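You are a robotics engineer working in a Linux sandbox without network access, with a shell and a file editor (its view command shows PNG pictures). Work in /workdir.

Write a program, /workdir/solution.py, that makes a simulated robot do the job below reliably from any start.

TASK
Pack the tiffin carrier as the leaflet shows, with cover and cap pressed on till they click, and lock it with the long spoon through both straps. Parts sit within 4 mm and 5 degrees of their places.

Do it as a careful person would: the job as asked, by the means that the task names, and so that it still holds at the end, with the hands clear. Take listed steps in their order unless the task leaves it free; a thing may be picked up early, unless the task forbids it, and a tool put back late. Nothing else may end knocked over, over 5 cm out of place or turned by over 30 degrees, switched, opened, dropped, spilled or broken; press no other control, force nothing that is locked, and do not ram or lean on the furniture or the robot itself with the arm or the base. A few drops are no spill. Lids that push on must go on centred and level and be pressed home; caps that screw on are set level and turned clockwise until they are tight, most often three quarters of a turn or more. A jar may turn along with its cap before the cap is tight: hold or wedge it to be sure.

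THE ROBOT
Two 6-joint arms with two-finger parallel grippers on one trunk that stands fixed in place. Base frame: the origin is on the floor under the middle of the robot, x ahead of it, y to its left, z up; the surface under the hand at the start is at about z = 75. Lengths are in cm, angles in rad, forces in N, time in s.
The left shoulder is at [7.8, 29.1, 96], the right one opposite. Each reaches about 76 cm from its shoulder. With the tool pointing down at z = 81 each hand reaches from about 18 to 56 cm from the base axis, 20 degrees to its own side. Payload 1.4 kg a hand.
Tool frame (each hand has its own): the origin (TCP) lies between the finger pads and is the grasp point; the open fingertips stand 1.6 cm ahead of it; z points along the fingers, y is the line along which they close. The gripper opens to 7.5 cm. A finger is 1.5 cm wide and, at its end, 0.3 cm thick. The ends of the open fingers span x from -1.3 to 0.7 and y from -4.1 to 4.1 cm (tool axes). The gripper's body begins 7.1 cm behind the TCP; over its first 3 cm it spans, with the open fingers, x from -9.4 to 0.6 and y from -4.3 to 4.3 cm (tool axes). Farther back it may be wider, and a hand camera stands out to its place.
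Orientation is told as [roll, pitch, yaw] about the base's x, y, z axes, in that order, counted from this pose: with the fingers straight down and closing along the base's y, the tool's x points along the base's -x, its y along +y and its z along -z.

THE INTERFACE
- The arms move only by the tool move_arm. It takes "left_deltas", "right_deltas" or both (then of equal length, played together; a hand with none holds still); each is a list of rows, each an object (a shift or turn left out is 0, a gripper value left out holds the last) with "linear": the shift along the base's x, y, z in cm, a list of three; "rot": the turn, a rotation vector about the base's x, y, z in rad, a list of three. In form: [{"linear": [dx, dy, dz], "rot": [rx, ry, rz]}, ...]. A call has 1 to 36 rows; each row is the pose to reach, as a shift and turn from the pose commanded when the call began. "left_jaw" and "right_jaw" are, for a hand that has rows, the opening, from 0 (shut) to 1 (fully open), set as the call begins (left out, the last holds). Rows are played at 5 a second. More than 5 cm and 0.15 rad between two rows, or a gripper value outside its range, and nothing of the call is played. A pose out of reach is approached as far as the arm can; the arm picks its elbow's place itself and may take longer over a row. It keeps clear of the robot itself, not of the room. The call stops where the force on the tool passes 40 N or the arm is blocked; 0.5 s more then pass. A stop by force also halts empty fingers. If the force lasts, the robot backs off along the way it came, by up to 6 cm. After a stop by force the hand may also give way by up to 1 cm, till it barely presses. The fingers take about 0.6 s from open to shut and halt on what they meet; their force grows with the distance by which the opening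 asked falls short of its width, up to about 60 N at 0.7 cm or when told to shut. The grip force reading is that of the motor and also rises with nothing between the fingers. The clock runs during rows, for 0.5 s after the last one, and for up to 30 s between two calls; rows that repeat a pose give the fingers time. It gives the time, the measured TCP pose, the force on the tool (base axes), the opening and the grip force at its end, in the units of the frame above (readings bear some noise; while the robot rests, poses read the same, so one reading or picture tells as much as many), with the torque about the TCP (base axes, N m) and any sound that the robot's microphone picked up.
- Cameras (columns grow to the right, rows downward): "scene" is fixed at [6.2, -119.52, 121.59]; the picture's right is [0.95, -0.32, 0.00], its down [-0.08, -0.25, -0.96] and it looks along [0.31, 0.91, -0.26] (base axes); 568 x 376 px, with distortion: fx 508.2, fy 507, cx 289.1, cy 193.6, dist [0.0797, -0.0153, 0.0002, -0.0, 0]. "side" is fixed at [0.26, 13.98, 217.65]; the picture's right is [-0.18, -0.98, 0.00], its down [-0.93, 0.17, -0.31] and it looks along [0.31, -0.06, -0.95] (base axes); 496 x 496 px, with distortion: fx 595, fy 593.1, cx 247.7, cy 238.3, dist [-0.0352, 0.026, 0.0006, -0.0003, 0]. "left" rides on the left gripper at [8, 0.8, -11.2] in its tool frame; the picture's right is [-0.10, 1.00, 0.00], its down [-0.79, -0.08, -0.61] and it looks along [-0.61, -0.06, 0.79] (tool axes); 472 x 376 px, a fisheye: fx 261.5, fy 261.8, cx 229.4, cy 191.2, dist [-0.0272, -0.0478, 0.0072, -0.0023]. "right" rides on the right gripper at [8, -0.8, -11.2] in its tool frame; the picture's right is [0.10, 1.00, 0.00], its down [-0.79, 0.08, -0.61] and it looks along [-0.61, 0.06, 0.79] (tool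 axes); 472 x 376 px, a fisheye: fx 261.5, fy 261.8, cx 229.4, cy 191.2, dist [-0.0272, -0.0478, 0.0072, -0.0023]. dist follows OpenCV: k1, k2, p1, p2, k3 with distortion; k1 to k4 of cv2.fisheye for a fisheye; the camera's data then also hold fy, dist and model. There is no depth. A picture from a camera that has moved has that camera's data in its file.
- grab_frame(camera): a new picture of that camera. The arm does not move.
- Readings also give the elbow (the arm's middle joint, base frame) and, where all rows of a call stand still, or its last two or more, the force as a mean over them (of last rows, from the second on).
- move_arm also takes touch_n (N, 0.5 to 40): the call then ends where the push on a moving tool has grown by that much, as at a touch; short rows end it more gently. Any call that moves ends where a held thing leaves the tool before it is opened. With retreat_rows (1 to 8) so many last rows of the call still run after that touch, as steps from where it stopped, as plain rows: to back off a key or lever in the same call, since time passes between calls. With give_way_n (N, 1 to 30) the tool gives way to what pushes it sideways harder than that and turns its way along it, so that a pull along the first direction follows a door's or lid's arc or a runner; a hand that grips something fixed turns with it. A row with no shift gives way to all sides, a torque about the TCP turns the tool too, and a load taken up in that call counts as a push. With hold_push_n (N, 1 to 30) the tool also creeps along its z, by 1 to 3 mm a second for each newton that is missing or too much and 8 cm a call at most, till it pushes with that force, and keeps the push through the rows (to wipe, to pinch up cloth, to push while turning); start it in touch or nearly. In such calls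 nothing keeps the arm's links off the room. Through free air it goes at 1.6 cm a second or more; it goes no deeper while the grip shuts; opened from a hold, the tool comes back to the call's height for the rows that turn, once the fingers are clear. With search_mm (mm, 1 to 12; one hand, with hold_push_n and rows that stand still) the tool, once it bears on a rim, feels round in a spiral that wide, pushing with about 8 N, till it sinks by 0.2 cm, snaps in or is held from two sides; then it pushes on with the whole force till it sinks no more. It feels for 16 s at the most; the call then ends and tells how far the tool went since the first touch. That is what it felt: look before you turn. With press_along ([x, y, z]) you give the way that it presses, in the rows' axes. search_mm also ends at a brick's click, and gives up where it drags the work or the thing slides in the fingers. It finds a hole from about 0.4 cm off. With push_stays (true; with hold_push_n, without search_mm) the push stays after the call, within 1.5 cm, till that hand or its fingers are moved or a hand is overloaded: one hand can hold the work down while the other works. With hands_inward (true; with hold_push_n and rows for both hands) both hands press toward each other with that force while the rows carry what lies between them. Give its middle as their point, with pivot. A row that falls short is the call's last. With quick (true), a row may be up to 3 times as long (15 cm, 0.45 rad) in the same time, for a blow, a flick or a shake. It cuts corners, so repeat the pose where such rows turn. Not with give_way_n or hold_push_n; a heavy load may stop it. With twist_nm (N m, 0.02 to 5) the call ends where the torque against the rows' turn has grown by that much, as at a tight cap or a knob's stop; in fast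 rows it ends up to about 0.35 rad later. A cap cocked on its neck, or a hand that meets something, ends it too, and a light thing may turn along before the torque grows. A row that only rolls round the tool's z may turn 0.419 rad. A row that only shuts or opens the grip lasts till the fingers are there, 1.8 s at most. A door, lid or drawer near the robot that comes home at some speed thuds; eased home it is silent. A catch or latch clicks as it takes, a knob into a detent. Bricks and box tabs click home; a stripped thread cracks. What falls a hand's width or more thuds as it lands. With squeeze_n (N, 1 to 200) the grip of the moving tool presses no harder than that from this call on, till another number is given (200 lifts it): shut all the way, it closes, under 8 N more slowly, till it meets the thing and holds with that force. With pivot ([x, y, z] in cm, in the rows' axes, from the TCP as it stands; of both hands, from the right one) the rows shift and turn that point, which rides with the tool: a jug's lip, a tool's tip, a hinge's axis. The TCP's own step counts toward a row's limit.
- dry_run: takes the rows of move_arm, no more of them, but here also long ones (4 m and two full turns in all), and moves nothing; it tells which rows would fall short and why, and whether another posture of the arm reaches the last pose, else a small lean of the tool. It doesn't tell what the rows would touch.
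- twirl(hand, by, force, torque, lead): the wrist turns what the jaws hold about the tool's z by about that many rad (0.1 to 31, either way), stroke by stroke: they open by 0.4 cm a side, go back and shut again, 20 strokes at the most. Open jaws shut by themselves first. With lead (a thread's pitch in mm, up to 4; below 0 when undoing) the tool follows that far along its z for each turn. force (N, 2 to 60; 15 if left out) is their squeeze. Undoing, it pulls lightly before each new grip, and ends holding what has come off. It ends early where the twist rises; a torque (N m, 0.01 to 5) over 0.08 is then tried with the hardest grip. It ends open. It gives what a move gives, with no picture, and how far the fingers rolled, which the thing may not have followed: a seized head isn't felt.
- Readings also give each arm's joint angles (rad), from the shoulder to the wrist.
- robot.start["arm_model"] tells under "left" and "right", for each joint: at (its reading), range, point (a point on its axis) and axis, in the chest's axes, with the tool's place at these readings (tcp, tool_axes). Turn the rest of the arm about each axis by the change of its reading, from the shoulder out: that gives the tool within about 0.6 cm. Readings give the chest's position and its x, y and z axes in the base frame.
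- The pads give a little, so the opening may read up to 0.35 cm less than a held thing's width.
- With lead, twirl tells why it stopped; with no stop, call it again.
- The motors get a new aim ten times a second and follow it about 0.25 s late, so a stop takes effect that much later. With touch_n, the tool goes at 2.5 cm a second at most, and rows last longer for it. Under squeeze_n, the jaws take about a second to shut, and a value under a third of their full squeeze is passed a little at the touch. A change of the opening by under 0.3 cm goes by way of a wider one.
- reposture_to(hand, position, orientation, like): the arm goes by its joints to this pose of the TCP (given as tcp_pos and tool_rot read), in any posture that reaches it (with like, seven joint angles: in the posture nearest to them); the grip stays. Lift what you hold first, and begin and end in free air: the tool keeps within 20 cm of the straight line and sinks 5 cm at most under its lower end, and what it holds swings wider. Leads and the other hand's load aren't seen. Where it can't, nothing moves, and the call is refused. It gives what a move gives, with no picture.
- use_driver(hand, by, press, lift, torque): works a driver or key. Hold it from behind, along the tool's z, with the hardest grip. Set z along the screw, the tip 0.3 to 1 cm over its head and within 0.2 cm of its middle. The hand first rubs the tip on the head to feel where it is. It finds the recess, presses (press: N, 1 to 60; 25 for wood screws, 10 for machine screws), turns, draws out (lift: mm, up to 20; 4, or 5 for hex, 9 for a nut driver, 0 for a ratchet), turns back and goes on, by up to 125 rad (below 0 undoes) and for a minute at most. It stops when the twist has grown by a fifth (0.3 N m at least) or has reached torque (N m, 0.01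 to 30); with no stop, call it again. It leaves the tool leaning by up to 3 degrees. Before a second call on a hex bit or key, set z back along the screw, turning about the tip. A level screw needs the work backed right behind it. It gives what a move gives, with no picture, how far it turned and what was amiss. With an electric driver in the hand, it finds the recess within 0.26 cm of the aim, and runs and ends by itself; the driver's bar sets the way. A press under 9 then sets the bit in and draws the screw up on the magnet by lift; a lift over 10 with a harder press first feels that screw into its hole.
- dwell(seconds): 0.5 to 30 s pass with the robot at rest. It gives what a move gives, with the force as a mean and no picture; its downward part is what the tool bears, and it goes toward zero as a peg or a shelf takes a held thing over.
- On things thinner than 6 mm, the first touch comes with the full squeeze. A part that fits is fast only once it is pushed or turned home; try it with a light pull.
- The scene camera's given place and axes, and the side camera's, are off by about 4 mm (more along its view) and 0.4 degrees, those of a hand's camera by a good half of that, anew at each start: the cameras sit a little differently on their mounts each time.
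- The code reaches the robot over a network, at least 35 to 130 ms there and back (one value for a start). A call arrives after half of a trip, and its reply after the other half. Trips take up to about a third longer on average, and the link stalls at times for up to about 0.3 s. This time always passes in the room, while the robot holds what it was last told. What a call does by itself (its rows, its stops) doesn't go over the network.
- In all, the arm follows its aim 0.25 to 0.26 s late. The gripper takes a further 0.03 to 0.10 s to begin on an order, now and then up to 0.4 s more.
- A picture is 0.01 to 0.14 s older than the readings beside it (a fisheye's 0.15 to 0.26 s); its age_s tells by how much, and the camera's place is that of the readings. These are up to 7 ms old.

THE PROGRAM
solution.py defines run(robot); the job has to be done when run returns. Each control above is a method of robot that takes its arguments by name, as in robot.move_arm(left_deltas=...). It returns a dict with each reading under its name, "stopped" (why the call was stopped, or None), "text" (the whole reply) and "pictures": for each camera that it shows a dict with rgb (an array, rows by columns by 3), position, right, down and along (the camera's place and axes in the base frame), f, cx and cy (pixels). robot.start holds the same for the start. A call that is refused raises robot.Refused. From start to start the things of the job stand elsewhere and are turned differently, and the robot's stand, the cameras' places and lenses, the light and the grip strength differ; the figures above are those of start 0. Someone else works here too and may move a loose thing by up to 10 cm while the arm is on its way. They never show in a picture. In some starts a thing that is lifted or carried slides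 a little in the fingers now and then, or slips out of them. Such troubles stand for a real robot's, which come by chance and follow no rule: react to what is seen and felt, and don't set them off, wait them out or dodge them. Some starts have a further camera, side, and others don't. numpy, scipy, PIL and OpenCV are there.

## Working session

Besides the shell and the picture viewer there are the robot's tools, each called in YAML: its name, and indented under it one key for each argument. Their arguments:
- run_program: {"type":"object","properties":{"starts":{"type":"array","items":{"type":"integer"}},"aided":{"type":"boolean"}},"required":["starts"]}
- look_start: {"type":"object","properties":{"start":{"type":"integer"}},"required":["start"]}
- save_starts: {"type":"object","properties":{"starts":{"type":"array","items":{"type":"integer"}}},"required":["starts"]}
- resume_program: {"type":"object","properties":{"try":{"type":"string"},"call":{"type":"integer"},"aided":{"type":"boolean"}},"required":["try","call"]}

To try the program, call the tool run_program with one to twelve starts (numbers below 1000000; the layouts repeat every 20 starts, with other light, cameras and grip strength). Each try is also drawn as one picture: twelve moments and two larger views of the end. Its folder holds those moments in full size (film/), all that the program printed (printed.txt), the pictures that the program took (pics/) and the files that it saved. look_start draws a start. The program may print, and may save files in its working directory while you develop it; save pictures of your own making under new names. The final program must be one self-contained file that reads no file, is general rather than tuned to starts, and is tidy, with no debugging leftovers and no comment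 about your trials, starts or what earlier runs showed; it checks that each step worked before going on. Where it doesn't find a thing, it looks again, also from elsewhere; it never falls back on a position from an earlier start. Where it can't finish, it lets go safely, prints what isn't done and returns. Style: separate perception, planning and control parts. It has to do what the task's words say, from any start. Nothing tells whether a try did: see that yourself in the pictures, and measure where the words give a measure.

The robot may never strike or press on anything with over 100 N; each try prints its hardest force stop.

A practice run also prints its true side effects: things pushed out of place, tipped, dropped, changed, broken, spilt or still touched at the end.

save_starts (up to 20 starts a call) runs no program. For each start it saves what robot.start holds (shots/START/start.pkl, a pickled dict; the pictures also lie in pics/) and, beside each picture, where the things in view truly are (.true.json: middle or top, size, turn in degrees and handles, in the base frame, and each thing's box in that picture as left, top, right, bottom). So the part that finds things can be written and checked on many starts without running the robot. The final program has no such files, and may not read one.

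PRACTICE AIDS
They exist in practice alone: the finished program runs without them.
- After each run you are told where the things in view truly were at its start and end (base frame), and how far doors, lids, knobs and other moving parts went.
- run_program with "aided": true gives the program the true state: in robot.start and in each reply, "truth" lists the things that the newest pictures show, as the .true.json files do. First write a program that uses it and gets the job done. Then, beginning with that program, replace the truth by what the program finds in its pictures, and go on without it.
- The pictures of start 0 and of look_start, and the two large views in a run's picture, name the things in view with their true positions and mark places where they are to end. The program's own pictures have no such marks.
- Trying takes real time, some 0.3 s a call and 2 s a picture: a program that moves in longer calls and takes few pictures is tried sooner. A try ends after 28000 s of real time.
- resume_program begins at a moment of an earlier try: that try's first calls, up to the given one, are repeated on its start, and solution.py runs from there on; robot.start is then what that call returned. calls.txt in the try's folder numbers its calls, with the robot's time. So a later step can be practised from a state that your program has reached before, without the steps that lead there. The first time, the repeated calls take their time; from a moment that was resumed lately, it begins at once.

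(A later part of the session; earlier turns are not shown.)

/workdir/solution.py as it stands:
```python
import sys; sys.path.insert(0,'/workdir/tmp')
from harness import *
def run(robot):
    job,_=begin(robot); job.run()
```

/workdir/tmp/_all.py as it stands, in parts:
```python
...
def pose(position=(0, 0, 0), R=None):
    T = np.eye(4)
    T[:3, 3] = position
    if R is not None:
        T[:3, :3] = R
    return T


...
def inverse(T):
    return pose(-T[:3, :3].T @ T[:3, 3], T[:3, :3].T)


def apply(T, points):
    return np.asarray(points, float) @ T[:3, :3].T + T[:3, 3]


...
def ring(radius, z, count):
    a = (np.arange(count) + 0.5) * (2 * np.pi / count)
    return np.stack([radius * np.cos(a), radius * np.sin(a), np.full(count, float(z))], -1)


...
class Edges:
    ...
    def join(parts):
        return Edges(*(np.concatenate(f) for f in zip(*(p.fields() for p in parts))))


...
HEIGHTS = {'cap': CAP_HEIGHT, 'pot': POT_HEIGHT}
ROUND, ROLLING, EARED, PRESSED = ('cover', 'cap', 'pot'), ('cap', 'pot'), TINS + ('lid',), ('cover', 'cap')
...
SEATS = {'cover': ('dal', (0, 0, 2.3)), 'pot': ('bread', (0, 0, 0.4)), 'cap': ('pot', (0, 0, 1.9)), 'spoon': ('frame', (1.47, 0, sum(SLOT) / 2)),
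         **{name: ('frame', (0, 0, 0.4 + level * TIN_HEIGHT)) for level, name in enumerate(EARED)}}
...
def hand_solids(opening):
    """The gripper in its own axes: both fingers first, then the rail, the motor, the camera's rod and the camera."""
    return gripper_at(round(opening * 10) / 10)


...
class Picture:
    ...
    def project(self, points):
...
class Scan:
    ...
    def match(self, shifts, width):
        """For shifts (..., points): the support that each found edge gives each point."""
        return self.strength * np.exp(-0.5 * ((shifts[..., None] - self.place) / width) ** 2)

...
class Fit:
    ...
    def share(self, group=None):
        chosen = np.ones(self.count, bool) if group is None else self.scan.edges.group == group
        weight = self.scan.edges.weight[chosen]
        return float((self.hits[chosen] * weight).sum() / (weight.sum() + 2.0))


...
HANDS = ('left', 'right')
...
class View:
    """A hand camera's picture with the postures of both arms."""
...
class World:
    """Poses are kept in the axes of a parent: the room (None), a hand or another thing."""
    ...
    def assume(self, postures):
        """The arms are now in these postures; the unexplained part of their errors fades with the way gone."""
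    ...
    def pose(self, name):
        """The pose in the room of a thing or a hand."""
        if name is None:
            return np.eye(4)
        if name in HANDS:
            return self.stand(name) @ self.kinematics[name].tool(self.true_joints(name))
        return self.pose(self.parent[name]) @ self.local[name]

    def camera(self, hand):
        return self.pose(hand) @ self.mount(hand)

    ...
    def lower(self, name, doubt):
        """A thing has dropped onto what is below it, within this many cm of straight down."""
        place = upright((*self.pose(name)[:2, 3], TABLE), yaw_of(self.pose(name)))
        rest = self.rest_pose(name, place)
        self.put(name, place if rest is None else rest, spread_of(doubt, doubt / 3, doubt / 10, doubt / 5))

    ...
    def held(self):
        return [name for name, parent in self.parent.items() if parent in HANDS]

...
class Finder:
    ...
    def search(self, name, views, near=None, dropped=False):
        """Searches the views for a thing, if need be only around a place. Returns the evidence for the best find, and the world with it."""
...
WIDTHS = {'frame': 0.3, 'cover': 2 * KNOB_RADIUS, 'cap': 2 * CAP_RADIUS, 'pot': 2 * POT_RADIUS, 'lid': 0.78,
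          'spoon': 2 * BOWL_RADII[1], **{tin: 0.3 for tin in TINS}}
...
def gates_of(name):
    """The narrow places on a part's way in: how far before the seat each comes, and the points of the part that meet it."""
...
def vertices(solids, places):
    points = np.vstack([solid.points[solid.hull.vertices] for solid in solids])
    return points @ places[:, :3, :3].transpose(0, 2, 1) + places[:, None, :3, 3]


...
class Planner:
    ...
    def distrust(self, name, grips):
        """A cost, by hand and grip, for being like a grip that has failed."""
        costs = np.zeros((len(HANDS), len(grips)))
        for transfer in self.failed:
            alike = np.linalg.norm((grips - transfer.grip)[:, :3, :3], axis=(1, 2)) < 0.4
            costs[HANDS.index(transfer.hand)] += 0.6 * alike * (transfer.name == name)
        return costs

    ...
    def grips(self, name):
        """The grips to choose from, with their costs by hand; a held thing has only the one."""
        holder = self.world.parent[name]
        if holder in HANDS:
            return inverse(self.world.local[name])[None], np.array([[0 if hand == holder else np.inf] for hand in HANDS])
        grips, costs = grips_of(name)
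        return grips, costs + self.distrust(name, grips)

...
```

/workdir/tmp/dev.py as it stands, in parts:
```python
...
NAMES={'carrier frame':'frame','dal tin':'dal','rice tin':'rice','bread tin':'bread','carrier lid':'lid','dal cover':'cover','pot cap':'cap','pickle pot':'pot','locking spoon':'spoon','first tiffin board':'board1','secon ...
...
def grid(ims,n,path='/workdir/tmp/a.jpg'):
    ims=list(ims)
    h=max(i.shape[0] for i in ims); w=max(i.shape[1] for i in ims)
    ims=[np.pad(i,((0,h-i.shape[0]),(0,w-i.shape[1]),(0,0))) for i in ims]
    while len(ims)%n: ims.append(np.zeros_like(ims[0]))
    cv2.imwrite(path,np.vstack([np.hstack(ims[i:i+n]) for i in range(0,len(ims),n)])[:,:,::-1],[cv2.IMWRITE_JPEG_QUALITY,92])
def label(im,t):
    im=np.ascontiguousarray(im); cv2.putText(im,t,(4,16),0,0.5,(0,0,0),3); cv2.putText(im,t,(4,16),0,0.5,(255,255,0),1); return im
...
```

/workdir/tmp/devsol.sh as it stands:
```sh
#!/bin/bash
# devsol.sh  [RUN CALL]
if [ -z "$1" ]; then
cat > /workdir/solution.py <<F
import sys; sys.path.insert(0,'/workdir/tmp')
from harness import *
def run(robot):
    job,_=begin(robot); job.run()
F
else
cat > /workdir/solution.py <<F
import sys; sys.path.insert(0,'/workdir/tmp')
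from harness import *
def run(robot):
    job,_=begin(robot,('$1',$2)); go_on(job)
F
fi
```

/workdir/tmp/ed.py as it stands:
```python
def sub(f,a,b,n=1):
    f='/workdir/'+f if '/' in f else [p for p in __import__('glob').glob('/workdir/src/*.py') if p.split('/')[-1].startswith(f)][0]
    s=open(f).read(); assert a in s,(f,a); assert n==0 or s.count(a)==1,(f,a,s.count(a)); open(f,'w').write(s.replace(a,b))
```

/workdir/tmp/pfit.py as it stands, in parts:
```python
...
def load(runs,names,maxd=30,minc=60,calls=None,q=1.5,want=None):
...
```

```bash
cd /workdir/tmp; export OMP_NUM_THREADS=1 OPENBLAS_NUM_THREADS=1; cat > gates2.py <<'F'
from dev import *
import collections
rows=collections.defaultdict(list); counts=collections.defaultdict(list)
for f in sorted(sum([glob.glob(f'/workdir/runs/{p}_*/calls.log') for p in sys.argv[1:]],[])):
    seq=collections.defaultdict(list)
    for l in open(f):
        m=re.match(r'\s+(\w+) \[([^\]]*)\] sd',l)
        if m and m.group(1) in SEATS and m.group(1)!='spoon': seq[m.group(1)].append(np.array(m.group(2).split(),float))
    for n,s in seq.items():
        g=gates_of(n)[0][0]; k=0
        for a,b in zip(s,s[1:]):
            if g+0.1<a[2]<g+1.1 and b[2]<g+0.08 and b[2]<a[2]-0.15:
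                ok=b[2]<g-0.35; k+=1; rows[n].append((*a,*b,ok,k))
                if ok: counts[n].append(k); k=0
for n in rows:
    R=np.array(rows[n]); print(n,'tries',np.bincount(counts[n])[1:])
    if n in EARED: pre,post=np.abs(R[:,0]),np.abs(R[:,6])
    else: pre,post=np.hypot(R[:,0],R[:,1]),np.hypot(R[:,6],R[:,7])
    for nm,v in (('pre',pre),('post',post)):
        print('   ',nm,' '.join('%.2f:%d/%d'%(lo,R[(v>=lo)&(v<hi),12].sum(),((v>=lo)&(v<hi)).sum()) for lo,hi in zip((0,.04,.08,.12,.16,.22,.3),(.04,.08,.12,.16,.22,.3,9))))
    first=R[R[:,13]==1]; print('    first drift sd',(first[:,6:8]-first[:,:2]).std(0),'ok post sd',R[R[:,12]==1][:,6:8].std(0))
F
python gates2.py 025 027 029 030 034
```

```text
dal tries [42  1]
    pre 0.00:26/26 0.04:5/6 0.08:6/6 0.12:2/2 0.16:2/2 0.22:2/2 0.30:0/0
    post 0.00:9/9 0.04:14/14 0.08:10/10 0.12:4/4 0.16:5/5 0.22:1/2 0.30:0/0
    first drift sd [0.12 0.11] ok post sd [0.1  0.09]
cover tries [35  4  2]
    pre 0.00:19/20 0.04:14/16 0.08:5/8 0.12:0/1 0.16:1/1 0.22:2/2 0.30:0/1
    post 0.00:6/6 0.04:18/18 0.08:12/13 0.12:3/4 0.16:2/2 0.22:0/3 0.30:0/3
    first drift sd [0.1  0.07] ok post sd [0.06 0.06]
rice tries [32  4  2  0  0  1  0  0  0  0  0  1]
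    pre 0.00:28/43 0.04:8/10 0.08:3/5 0.12:1/3 0.16:0/1 0.22:0/1 0.30:0/1
    post 0.00:14/15 0.04:11/15 0.08:11/13 0.12:4/8 0.16:0/8 0.22:0/3 0.30:0/2
    first drift sd [0.11 0.12] ok post sd [0.07 0.08]
bread tries [26 10  1  1  1  0  1]
    pre 0.00:17/27 0.04:10/14 0.08:6/9 0.12:2/4 0.16:3/7 0.22:2/4 0.30:0/0
    post 0.00:11/11 0.04:17/18 0.08:3/5 0.12:6/9 0.16:3/12 0.22:0/7 0.30:0/3
    first drift sd [0.13 0.15] ok post sd [0.08 0.09]
pot tries [34  2  0  0  0  0  0  0  0  0  0  0  1]
    pre 0.00:18/20 0.04:11/14 0.08:1/2 0.12:4/7 0.16:2/6 0.22:1/2 0.30:0/0
    post 0.00:0/0 0.04:10/12 0.08:14/17 0.12:6/8 0.16:2/6 0.22:5/7 0.30:0/1
    first drift sd [0.11 0.09] ok post sd [0.08 0.09]
cap tries [24  6  0  1  0  1  0  1]
    pre 0.00:14/20 0.04:10/16 0.08:3/6 0.12:5/7 0.16:0/5 0.22:1/5 0.30:0/16
    post 0.00:6/7 0.04:4/7 0.08:10/14 0.12:6/10 0.16:4/11 0.22:2/10 0.30:1/16
    first drift sd [0.11 0.09] ok post sd [0.1  0.08]
lid tries [28  2  1  0  0  0  0  0  0  1]
    pre 0.00:24/28 0.04:4/7 0.08:2/4 0.12:1/4 0.16:0/0 0.22:1/2 0.30:0/1
    post 0.00:11/14 0.04:7/10 0.08:9/13 0.12:5/7 0.16:0/1 0.22:0/1 0.30:0/0
    first drift sd [0.11 0.11] ok post sd [0.08 0.12]
```

```bash
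cd /workdir/tmp; export OMP_NUM_THREADS=1 OPENBLAS_NUM_THREADS=1; cat > e.py <<'F'
from ed import sub
sub('i_','''        """Whether a thing is in a grip that has failed more than once."""
        holder = self.world.parent[name]
        return holder in HANDS and self.distrust(name, self.grips(name)[0])[HANDS.index(holder), 0] > 1
''','''        """Whether a thing is in a grip that has failed more than once, or the pot in one so low that the fingers would meet its ring."""
        holder, grip = self.world.parent[name], self.grips(name)[0]
        if holder not in HANDS:
            return False
        low = name == 'pot' and vertices(hand_solids(WIDTHS[name])[:4], grip)[..., 2].min() < gates_of(name)[0][0] + 0.05
        return low or self.distrust(name, grip)[HANDS.index(holder), 0] > 1
''')
sub('n_',"(1 - np.abs(self.way)), -0.3, 0.3)","(1 - np.abs(self.way)), -0.2, 0.2)")
F
python e.py; cat > x3.py <<'F'
from dev import *
import harness
for run in sorted(glob.glob('/workdir/runs/034_*'))+sorted(glob.glob('/workdir/runs/030_*')):
    out=[]
    for f in sorted(glob.glob(run+'/ck/*.pkl')):
        j,ex=pickle.load(open(f,'rb'))
        if 't' in ex and ex['t'].name=='pot':
            g=j.planner.grips('pot')[0]; out.append('%.2f'%vertices(hand_solids(3.6)[:4],g)[...,2].min())
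    print(run[-11:],out,end='; ')
F
python x3.py; ./devsol.sh 034_start50 208
```

```text
034_start24 ['-0.17', '0.95']; 034_start40 ['0.90']; 034_start42 ['1.21']; 034_start45 ['-0.18', '1.15']; 034_start49 ['1.04']; 034_start50 ['0.91']; 034_start52 ['1.04']; 034_start55 []; 034_start56 ['1.24']; 034_start57 ['1.05']; 034_start58 ['0.80']; 034_start59 ['1.13']; 030_start40 ['1.06']; 030_start41 ['1.17']; 030_start42 []; 030_start43 ['1.13']; 030_start44 ['0.04', '1.00']; 030_start46 ['1.00']; 030_start47 ['1.21']; 030_start48 ['1.20']; 030_start49 ['1.65']; 030_start51 ['1.14']; 030_start53 ['-0.24', '-0.02', '1.00']; 030_start54 ['1.08']; 
```

resume_program:
  try: "034_start50"
  call: 208
  aided: true

```text
start 50: the program ran to its end; ended at 3553 s after 700 calls; force stops 0; side effects: none; picture: runs/035_start50/film.png
truly, at the start (base frame, cm): carrier frame middle [45.2, -17.0, 82.6], turned -145.0 degrees; dal tin middle [43.4, 0.1, 77.8], turned -75.0 degrees; rice tin middle [43.0, -34.9, 77.8], turned -136.0 degrees; bread tin middle [42.6, 23.2, 77.8], turned 48.0 degrees; pickle pot middle [62.7, 29.7, 76.3], turned 117.0 degrees; carrier lid middle [41.3, -51.9, 77.8], turned -54.0 degrees; locking spoon middle [58.0, -43.0, 76.9], turned -92.0 degrees; dal cover middle [57.1, 3.2, 76.5], turned -90.0 degrees; pot cap middle [54.9, 19.7, 76.3], turned 175.0 degrees; second tiffin board middle [51.9, -44.9, 76.0], turned -92.0 degrees; first tiffin board middle [50.6, 11.7, 75.4], turned -90.0 degrees
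truly, at the end (base frame, cm): carrier frame middle [41.6, -15.3, 82.6], turned -89.0 degrees; dal tin middle [41.5, -15.3, 77.4], turned -89.0 degrees; rice tin middle [41.5, -15.4, 81.4], turned -89.0 degrees; bread tin middle [41.5, -15.3, 85.4], turned -89.0 degrees; pickle pot middle [44.8, 15.0, 77.1], turned 71.0 degrees; carrier lid middle [41.3, -51.9, 77.8], turned -54.0 degrees; locking spoon middle [58.0, -43.0, 76.9], turned -92.0 degrees; dal cover middle [41.5, -15.3, 78.4], turned -120.0 degrees; pot cap middle [54.9, 19.7, 76.3], turned 175.0 degrees; first tiffin board middle [50.6, 11.7, 75.4], turned -90.0 degrees; teaspoon middle [64.5, 13.0, 75.7], turned -84.0 degrees; tumbler middle [68.0, -0.5, 79.6], turned -90.0 degrees; toothpick holder middle [42.8, -66.1, 76.4], turned -46.0 degrees; holder cap middle [40.4, -68.4, 76.4], turned -49.0 degrees; second tiffin board middle [51.9, -44.9, 76.0], turned -92.0 degrees; mug middle [81.5, -2.5, 79.7], turned 110.0 degrees
Taking it up again: the pot was not found
Taking it up again: the pot was not found
Taking it up again: the pot was not found
Taking it up again: the pot was not found
BUDGET spent ['pot', 'cap', 'lid', 'spoon']
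```

```bash
cd /workdir/tmp; grep -v " look \| move " ../runs/035_start50/calls.log | sed -E 's/array//g; s/ +/ /g' | cut -c1-140 | head -70
```

```text
[ck 208]
209 repo l 0 {'hand': 'left', 'position': [61.64, 20.33, 81.45], 'orientation': [-0.058, -0.684, -0.016], 'like': [0.176, 0.846, 0.0, 1.4, 0
 search pot 0.38 (([65.39, 27.4 , 76.81]), ([ 0.96, -0.26, 0. ]))
 search pot 0.38 (([65.39, 27.4 , 76.81]), ([ 0.96, -0.26, 0. ]))
 search pot 0.07 (([ 24.52, -25.47, 76.8 ]), ([-0.96, 0.28, -0. ]))
 search pot 0.50 (([65.43, 27.36, 76.81]), ([ 0.97, -0.25, -0. ]))
 search pot 0.63 (([65.44, 27.34, 76.81]), ([ 0.97, -0.25, -0. ]))
== locate pot True [65.44 27.34 76.81] [ 0.97 -0.25 -0. ]
== pick pot left 11.0 ('odd', 2.0, 3.6, ([ 0.66, -0.17, -0.73]))
 sunk [ 0.37 0.1 0.23 -0. 0. -0. ]
 held [-0.65 0.15 -0.06 0.03 -0.03 0.01]
[ck 238]
== down pot [44.33 14.09 77.57] tilt 1.39 cost 16.1
[ck 248]
 search pot 0.00 None
 search pot 0.10 (([33.33, 25.35, 76.81]), ([-0.99, 0.14, -0. ]))
 search pot 0.04 (([45.72, 13.44, 77.22]), ([-0.35, 0.86, -0.38]))
 search pot 0.04 (([45.72, 13.44, 77.22]), ([-0.35, 0.86, -0.38]))
 search pot 0.00 None
 search pot 0.00 None
 search pot 0.00 None
 search pot 0.00 None
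 search pot 0.00 None
 search pot 0.00 None
 search pot 0.00 None
 search pot 0.00 None
 search pot 0.00 None
 search pot 0.00 None
 search pot 0.00 None
 search pot 0.00 None
 search pot 0.00 None
 search pot 0.00 None
 search pot 0.00 None
 search pot 0.00 None
 search pot 0.00 None
 search pot 0.00 None
 search pot 0.00 None
 search pot 0.00 None
 search pot 0.00 None
 search pot 0.00 None
 search pot 0.00 None
 search pot 0.00 None
 search pot 0.00 None
 search pot 0.00 None
 search pot 0.00 None
 search pot 0.00 None
 search pot 0.00 None
 search pot 0.00 None
 search pot 0.00 None
== locate pot False [43.8 13.5 75.8] [0. 0. 1.]
!! TROUBLE the pot was not found
[ck 386]
 search pot 0.00 None
 search pot 0.11 (([30.86, 26.33, 76.8 ]), ([ 0.98, -0.2 , 0. ]))
 search pot 0.11 (([44.7 , 15.32, 77.63]), ([ 0.46, -0.89, -0. ]))
 search pot 0.11 (([44.7 , 15.32, 77.63]), ([ 0.46, -0.89, -0. ]))
 search pot 0.00 None
 search pot 0.09 (([66.73, 15.6 , 77.56]), ([-0., 0., -1.]))
 search pot 0.09 (([66.83, 15.66, 77.56]), ([-0., -0., -1.]))
 search pot 0.00 None
 search pot 0.00 None
 search pot 0.29 (([65.67, 15.01, 78.07]), ([-0.12, -0.02, -0.99]))
 search pot 0.00 None
 search pot 0.00 None
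 search pot 0.00 None
 search pot 0.00 None
 search pot 0.00 None
 search pot 0.00 None
469 repo l 0 {'hand': 'left', 'position': [22.08, 45.17, 102.65], 'orientation': [-0.051, 0.004, 0.215], 'like': [-0.696, -0.01, 0.0, 1.651,
 search pot 0.00 None
```

```bash
cd /workdir/tmp; export OMP_NUM_THREADS=1 OPENBLAS_NUM_THREADS=1; cat pv.py; awk '/^239 /{f=1} f{print; n++} n>22{exit}' ../runs/035_start50/calls.log | sed -E 's/array//g; s/ +/ /g' | cut -c1-140; python - <<'F'
import pickle,glob
from dev import *
for f in sorted(glob.glob('/workdir/runs/035_start50/dbg/*.pkl'))[:30]:
    th=pickle.load(open(f,'rb'))[5]
    print(f[-7:-4],[(t['centre'],t.get('tilt'),t['size']) for t in th or [] if t['name']=='pickle pot'])
F
```

```text
"""pv.py RUN:call[:cx,cy,r] ... raw pictures of any grab call"""
from dev import *
ims=[]; size=int(os.environ.get('S',520))
for a in sys.argv[1:]:
    run,n,*c=a.split(':'); f=pic_path(run,int(n))
    im=cv2.imread(f)[::-1,::-1,::-1]
    if c: x,y,r=map(int,c[0].split(',')); im=im[max(y-r,0):y+r,max(x-r,0):x+r]
    s=size/max(im.shape[:2]); ims.append(label(cv2.resize(im,None,fx=s,fy=s,interpolation=cv2.INTER_CUBIC),a))
grid(ims,min(len(ims),int(os.environ.get('C',3))))
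215 [([66.5, 27.0, 76.8], 90, [3.6, 3.6, 2.6])]
218 [([66.5, 27.0, 76.8], 90, [3.6, 3.6, 2.6])]
222 [([66.5, 27.0, 76.8], 90, [3.6, 3.6, 2.6])]
225 [([66.5, 27.0, 76.8], 90, [3.6, 3.6, 2.6])]
228 [([66.5, 27.0, 76.8], 90, [3.6, 3.6, 2.6])]
230 [([66.5, 27.0, 76.8], 90, [3.6, 3.6, 2.6])]
238 [([66.3, 27.1, 79.1], 90, [3.6, 3.6, 2.6])]
242 [([45.5, 14.6, 79.2], 81, [3.6, 3.6, 2.6])]
252 [([45.7, 14.1, 77.6], 90, [3.6, 3.6, 2.6])]
255 [([45.7, 14.1, 77.6], 90, [3.6, 3.6, 2.6])]
261 [([45.7, 14.1, 77.6], 90, [3.6, 3.6, 2.6])]
264 [([45.7, 14.1, 77.6], 90, [3.6, 3.6, 2.6])]
270 [([45.7, 14.1, 77.6], 90, [3.6, 3.6, 2.6])]
274 [([45.7, 14.1, 77.6], 90, [3.6, 3.6, 2.6])]
281 [([45.7, 14.1, 77.6], 90, [3.6, 3.6, 2.6])]
284 [([45.7, 14.1, 77.6], 90, [3.6, 3.6, 2.6])]
291 [([45.7, 14.1, 77.6], 90, [3.6, 3.6, 2.6])]
295 [([45.7, 14.1, 77.6], 90, [3.6, 3.6, 2.6])]
301 [([45.7, 14.1, 77.6], 90, [3.6, 3.6, 2.6])]
304 [([45.7, 14.1, 77.6], 90, [3.6, 3.6, 2.6])]
333 [([45.7, 14.1, 77.6], 90, [3.6, 3.6, 2.6])]
336 [([45.7, 14.1, 77.6], 90, [3.6, 3.6, 2.6])]
342 [([45.7, 14.1, 77.6], 90, [3.6, 3.6, 2.6])]
345 [([45.7, 14.1, 77.6], 90, [3.6, 3.6, 2.6])]
352 [([45.7, 14.1, 77.6], 90, [3.6, 3.6, 2.6])]
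356 [([45.7, 14.1, 77.6], 90, [3.6, 3.6, 2.6])]
363 [([45.7, 14.1, 77.6], 90, [3.6, 3.6, 2.6])]
366 [([45.7, 14.1, 77.6], 90, [3.6, 3.6, 2.6])]
372 [([45.7, 14.1, 77.6], 90, [3.6, 3.6, 2.6])]
377 [([45.7, 14.1, 77.6], 90, [3.6, 3.6, 2.6])]
```

```bash
cd /workdir/tmp; export OMP_NUM_THREADS=1 OPENBLAS_NUM_THREADS=1; cat > x4.py <<'F'
from dev import *
run=sys.argv[1]; tn=sys.argv[2]; ims=[]; size=int(os.environ.get('S',300)); r=float(os.environ.get('R',45))
for n in sys.argv[3:]:
    h,data,fits,poses,C,things,po=pickle.load(open(f'/workdir/runs/{run}/dbg/%03d.pkl'%int(n),'rb')); pic=Picture(h,data)
    t=[t for t in things if NAMES.get(t['name'])==tn][0]; c=pic.project(apply(inverse(C),t['centre'])); k=size/2/r
    M=np.array([[-k,0,size/2+k*c[0]],[0,-k,size/2+k*c[1]]])
    ims.append(label(cv2.warpAffine((np.clip(pic.raw/255*1.1,0,1)**0.8*255).astype(np.uint8),M,(size,size),flags=cv2.INTER_CUBIC),'%s %s tilt %s'%(n,h,t.get('tilt'))))
grid(ims,min(len(ims),int(os.environ.get('C',4))))
F
ls ../runs/035_start50/dbg | tr '\n' ' ' | sed 's/.pkl//g'; python x4.py 035_start50 pot 218 228 252 255 261 264 270 274; sed -n '/^239 /,+14p' ../runs/035_start50/calls.log | cut -c1-150
```

```text
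215 218 222 225 228 230 238 242 252 255 261 264 270 274 281 284 291 295 301 304 333 336 342 345 352 356 363 366 372 377 383 386 394 397 403 406 412 415 422 425 432 435 441 472 475 481 484 491 494 499 502 509 512 519 522 530 533 539 542 548 551 558 561 568 572 578 581 610 613 619 623 630 634 641 648 652 658 661 669 672 678 681 687 690 693 696 702 731 734 740 743 750 753 759 762 769 772 779 782 790 793 799 802 808 811 818 821 828 831 837 868 871 877 880 887 890 892 899 903 
```

View /workdir/tmp/a.jpg

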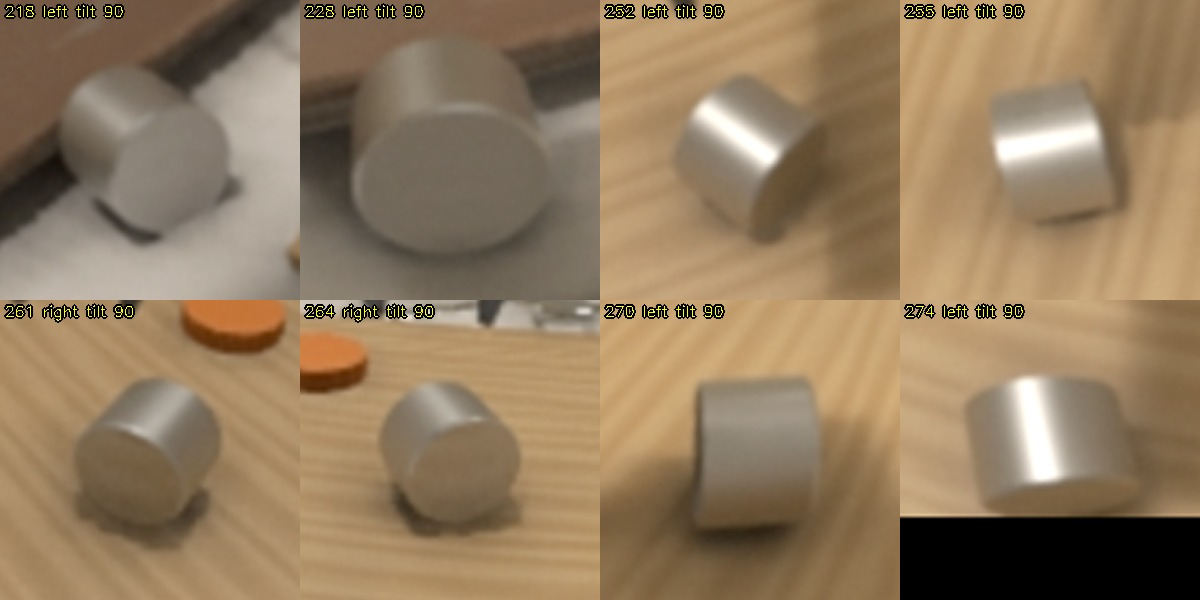

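```bash
cd /workdir/tmp; export OMP_NUM_THREADS=1 OPENBLAS_NUM_THREADS=1; cat >> dev.py <<'F'
def dbg_views(run,ck,calls):
    import harness
    job,_=pickle.load(open(f'/workdir/runs/{run}/ck/%03d.pkl'%ck,'rb')); views=[]
    for n in job.world.held(): job.world.lower(n,3.0)
    for c in calls:
        h,data,fits,poses,C,things,po=pickle.load(open(f'/workdir/runs/{run}/dbg/%03d.pkl'%c,'rb')); v=View(Picture(h,data),po); v.call=c; v.things=things; views.append(v)
    return job,views
F
cat > x5.py <<'F'
from harness import *
run,ck,name=sys.argv[1],int(sys.argv[2]),sys.argv[3]; job,views=dbg_views(run,ck,list(map(int,sys.argv[4:]))); W=job.world; F=Finder(W); near=W.pose(name)[:3,3]
_t=Finder._test; _f=World.fit
def test(self,trial,name,top,view,relative,views):
    rec=[]
    def fit(w,v,n):
        f=_f(w,v,n); rec.append('%d:'%v.call+('-' if f is None else '%.2f/%.0f/%.2f/w%.0f'%(f.share(),f.surprise,f.likeness,f.scan.weight.sum()))); return f
    World.fit=fit; trial.assume(view.postures); P=trial.camera(view.hand)@relative; e=_t(self,trial,name,top,view,relative,views); World.fit=_f
    print('%.2f'%e,apply(P,Z*HEIGHTS.get(name,0)/2),P[:3,2],' '.join(rec)); return e
Finder._test=test
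print([(t['centre'],t.get('tilt'),t['yaw']) for t in views[0].things if NAMES.get(t['name'])==name]); F.search(name,views,near,True)
F
python x5.py 035_start50 248 pot 252 255 261 264
```

```text
[([45.7, 14.1, 77.6], 90, 114.0)]
0.00 [44.   12.25 76.68] [0. 0. 1.] 261:0.32/4/0.43/w64
0.00 [41.9  13.86 76.67] [ 0. -0.  1.] 264:0.17/2/0.42/w64
0.00 [39.2   5.65 76.68] [0. 0. 1.] 261:0.21/0/0.51/w57
0.00 [47.6   1.   76.67] [ 0. -0.  1.] 252:0.30/3/0.41/w43
0.00 [44.9  13.56 76.67] [ 0. -0.  1.] 264:0.32/1/0.47/w65
0.00 [41.    2.5  76.67] [ 0. -0.  1.] 252:0.22/2/0.53/w64
0.00 [47.3   2.41 76.67] [0. 0. 1.] 255:0.26/8/0.34/w48
0.00 [40.7  10.51 76.67] [0. 0. 1.] 255:0.15/0/0.48/w64
0.00 [54.4 -5.2 76.8] [-0.83 -0.56  0.  ] 255:-
0.00 [54.4 -5.2 76.8] [ 0.83  0.56 -0.  ] 255:-
0.10 [45.6 14.4 77.6] [-0.56  0.83  0.  ] 255:0.68/4/0.86/w19 252:0.52/1/0.75/w18 261:0.41/1/0.41/w21 264:0.54/5/0.65/w19
-0.42 [45.6 14.4 77.6] [ 0.56 -0.83 -0.  ] 255:0.64/11/0.86/w19 252:0.58/2/0.81/w18 261:0.15/2/0.45/w64 264:0.47/2/0.80/w19
-0.10 [36.4  2.4 76.8] [ 0.98 -0.2   0.  ] 252:0.63/4/1.00/w20 261:- 264:0.33/0/0.43/w20 255:0.12/1/0.93/w12
-0.56 [36.4  2.4 76.8] [-0.98  0.2  -0.  ] 252:0.68/4/1.00/w20 261:- 264:0.16/2/0.33/w64 255:0.10/1/0.82/w11
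0.00 [47.2 13.2 77.6] [-0.56  0.83 -0.  ] 252:0.21/4/0.38/w64
0.00 [47.2 13.2 77.6] [ 0.56 -0.83  0.  ] 252:0.53/1/0.68/w20
-0.06 [32.  24.8 76.8] [-0.98  0.2   0.  ] 261:0.66/1/0.90/w19 264:0.34/5/0.88/w44 255:- 252:-
0.08 [32.  24.8 76.8] [ 0.98 -0.2  -0.  ] 261:0.67/1/0.90/w20 264:0.44/3/0.88/w15 252:- 255:-
   search pot 0.10 (array([45.74, 13.46, 76.89]), array([-0.35,  0.89, -0.3 ]))
```

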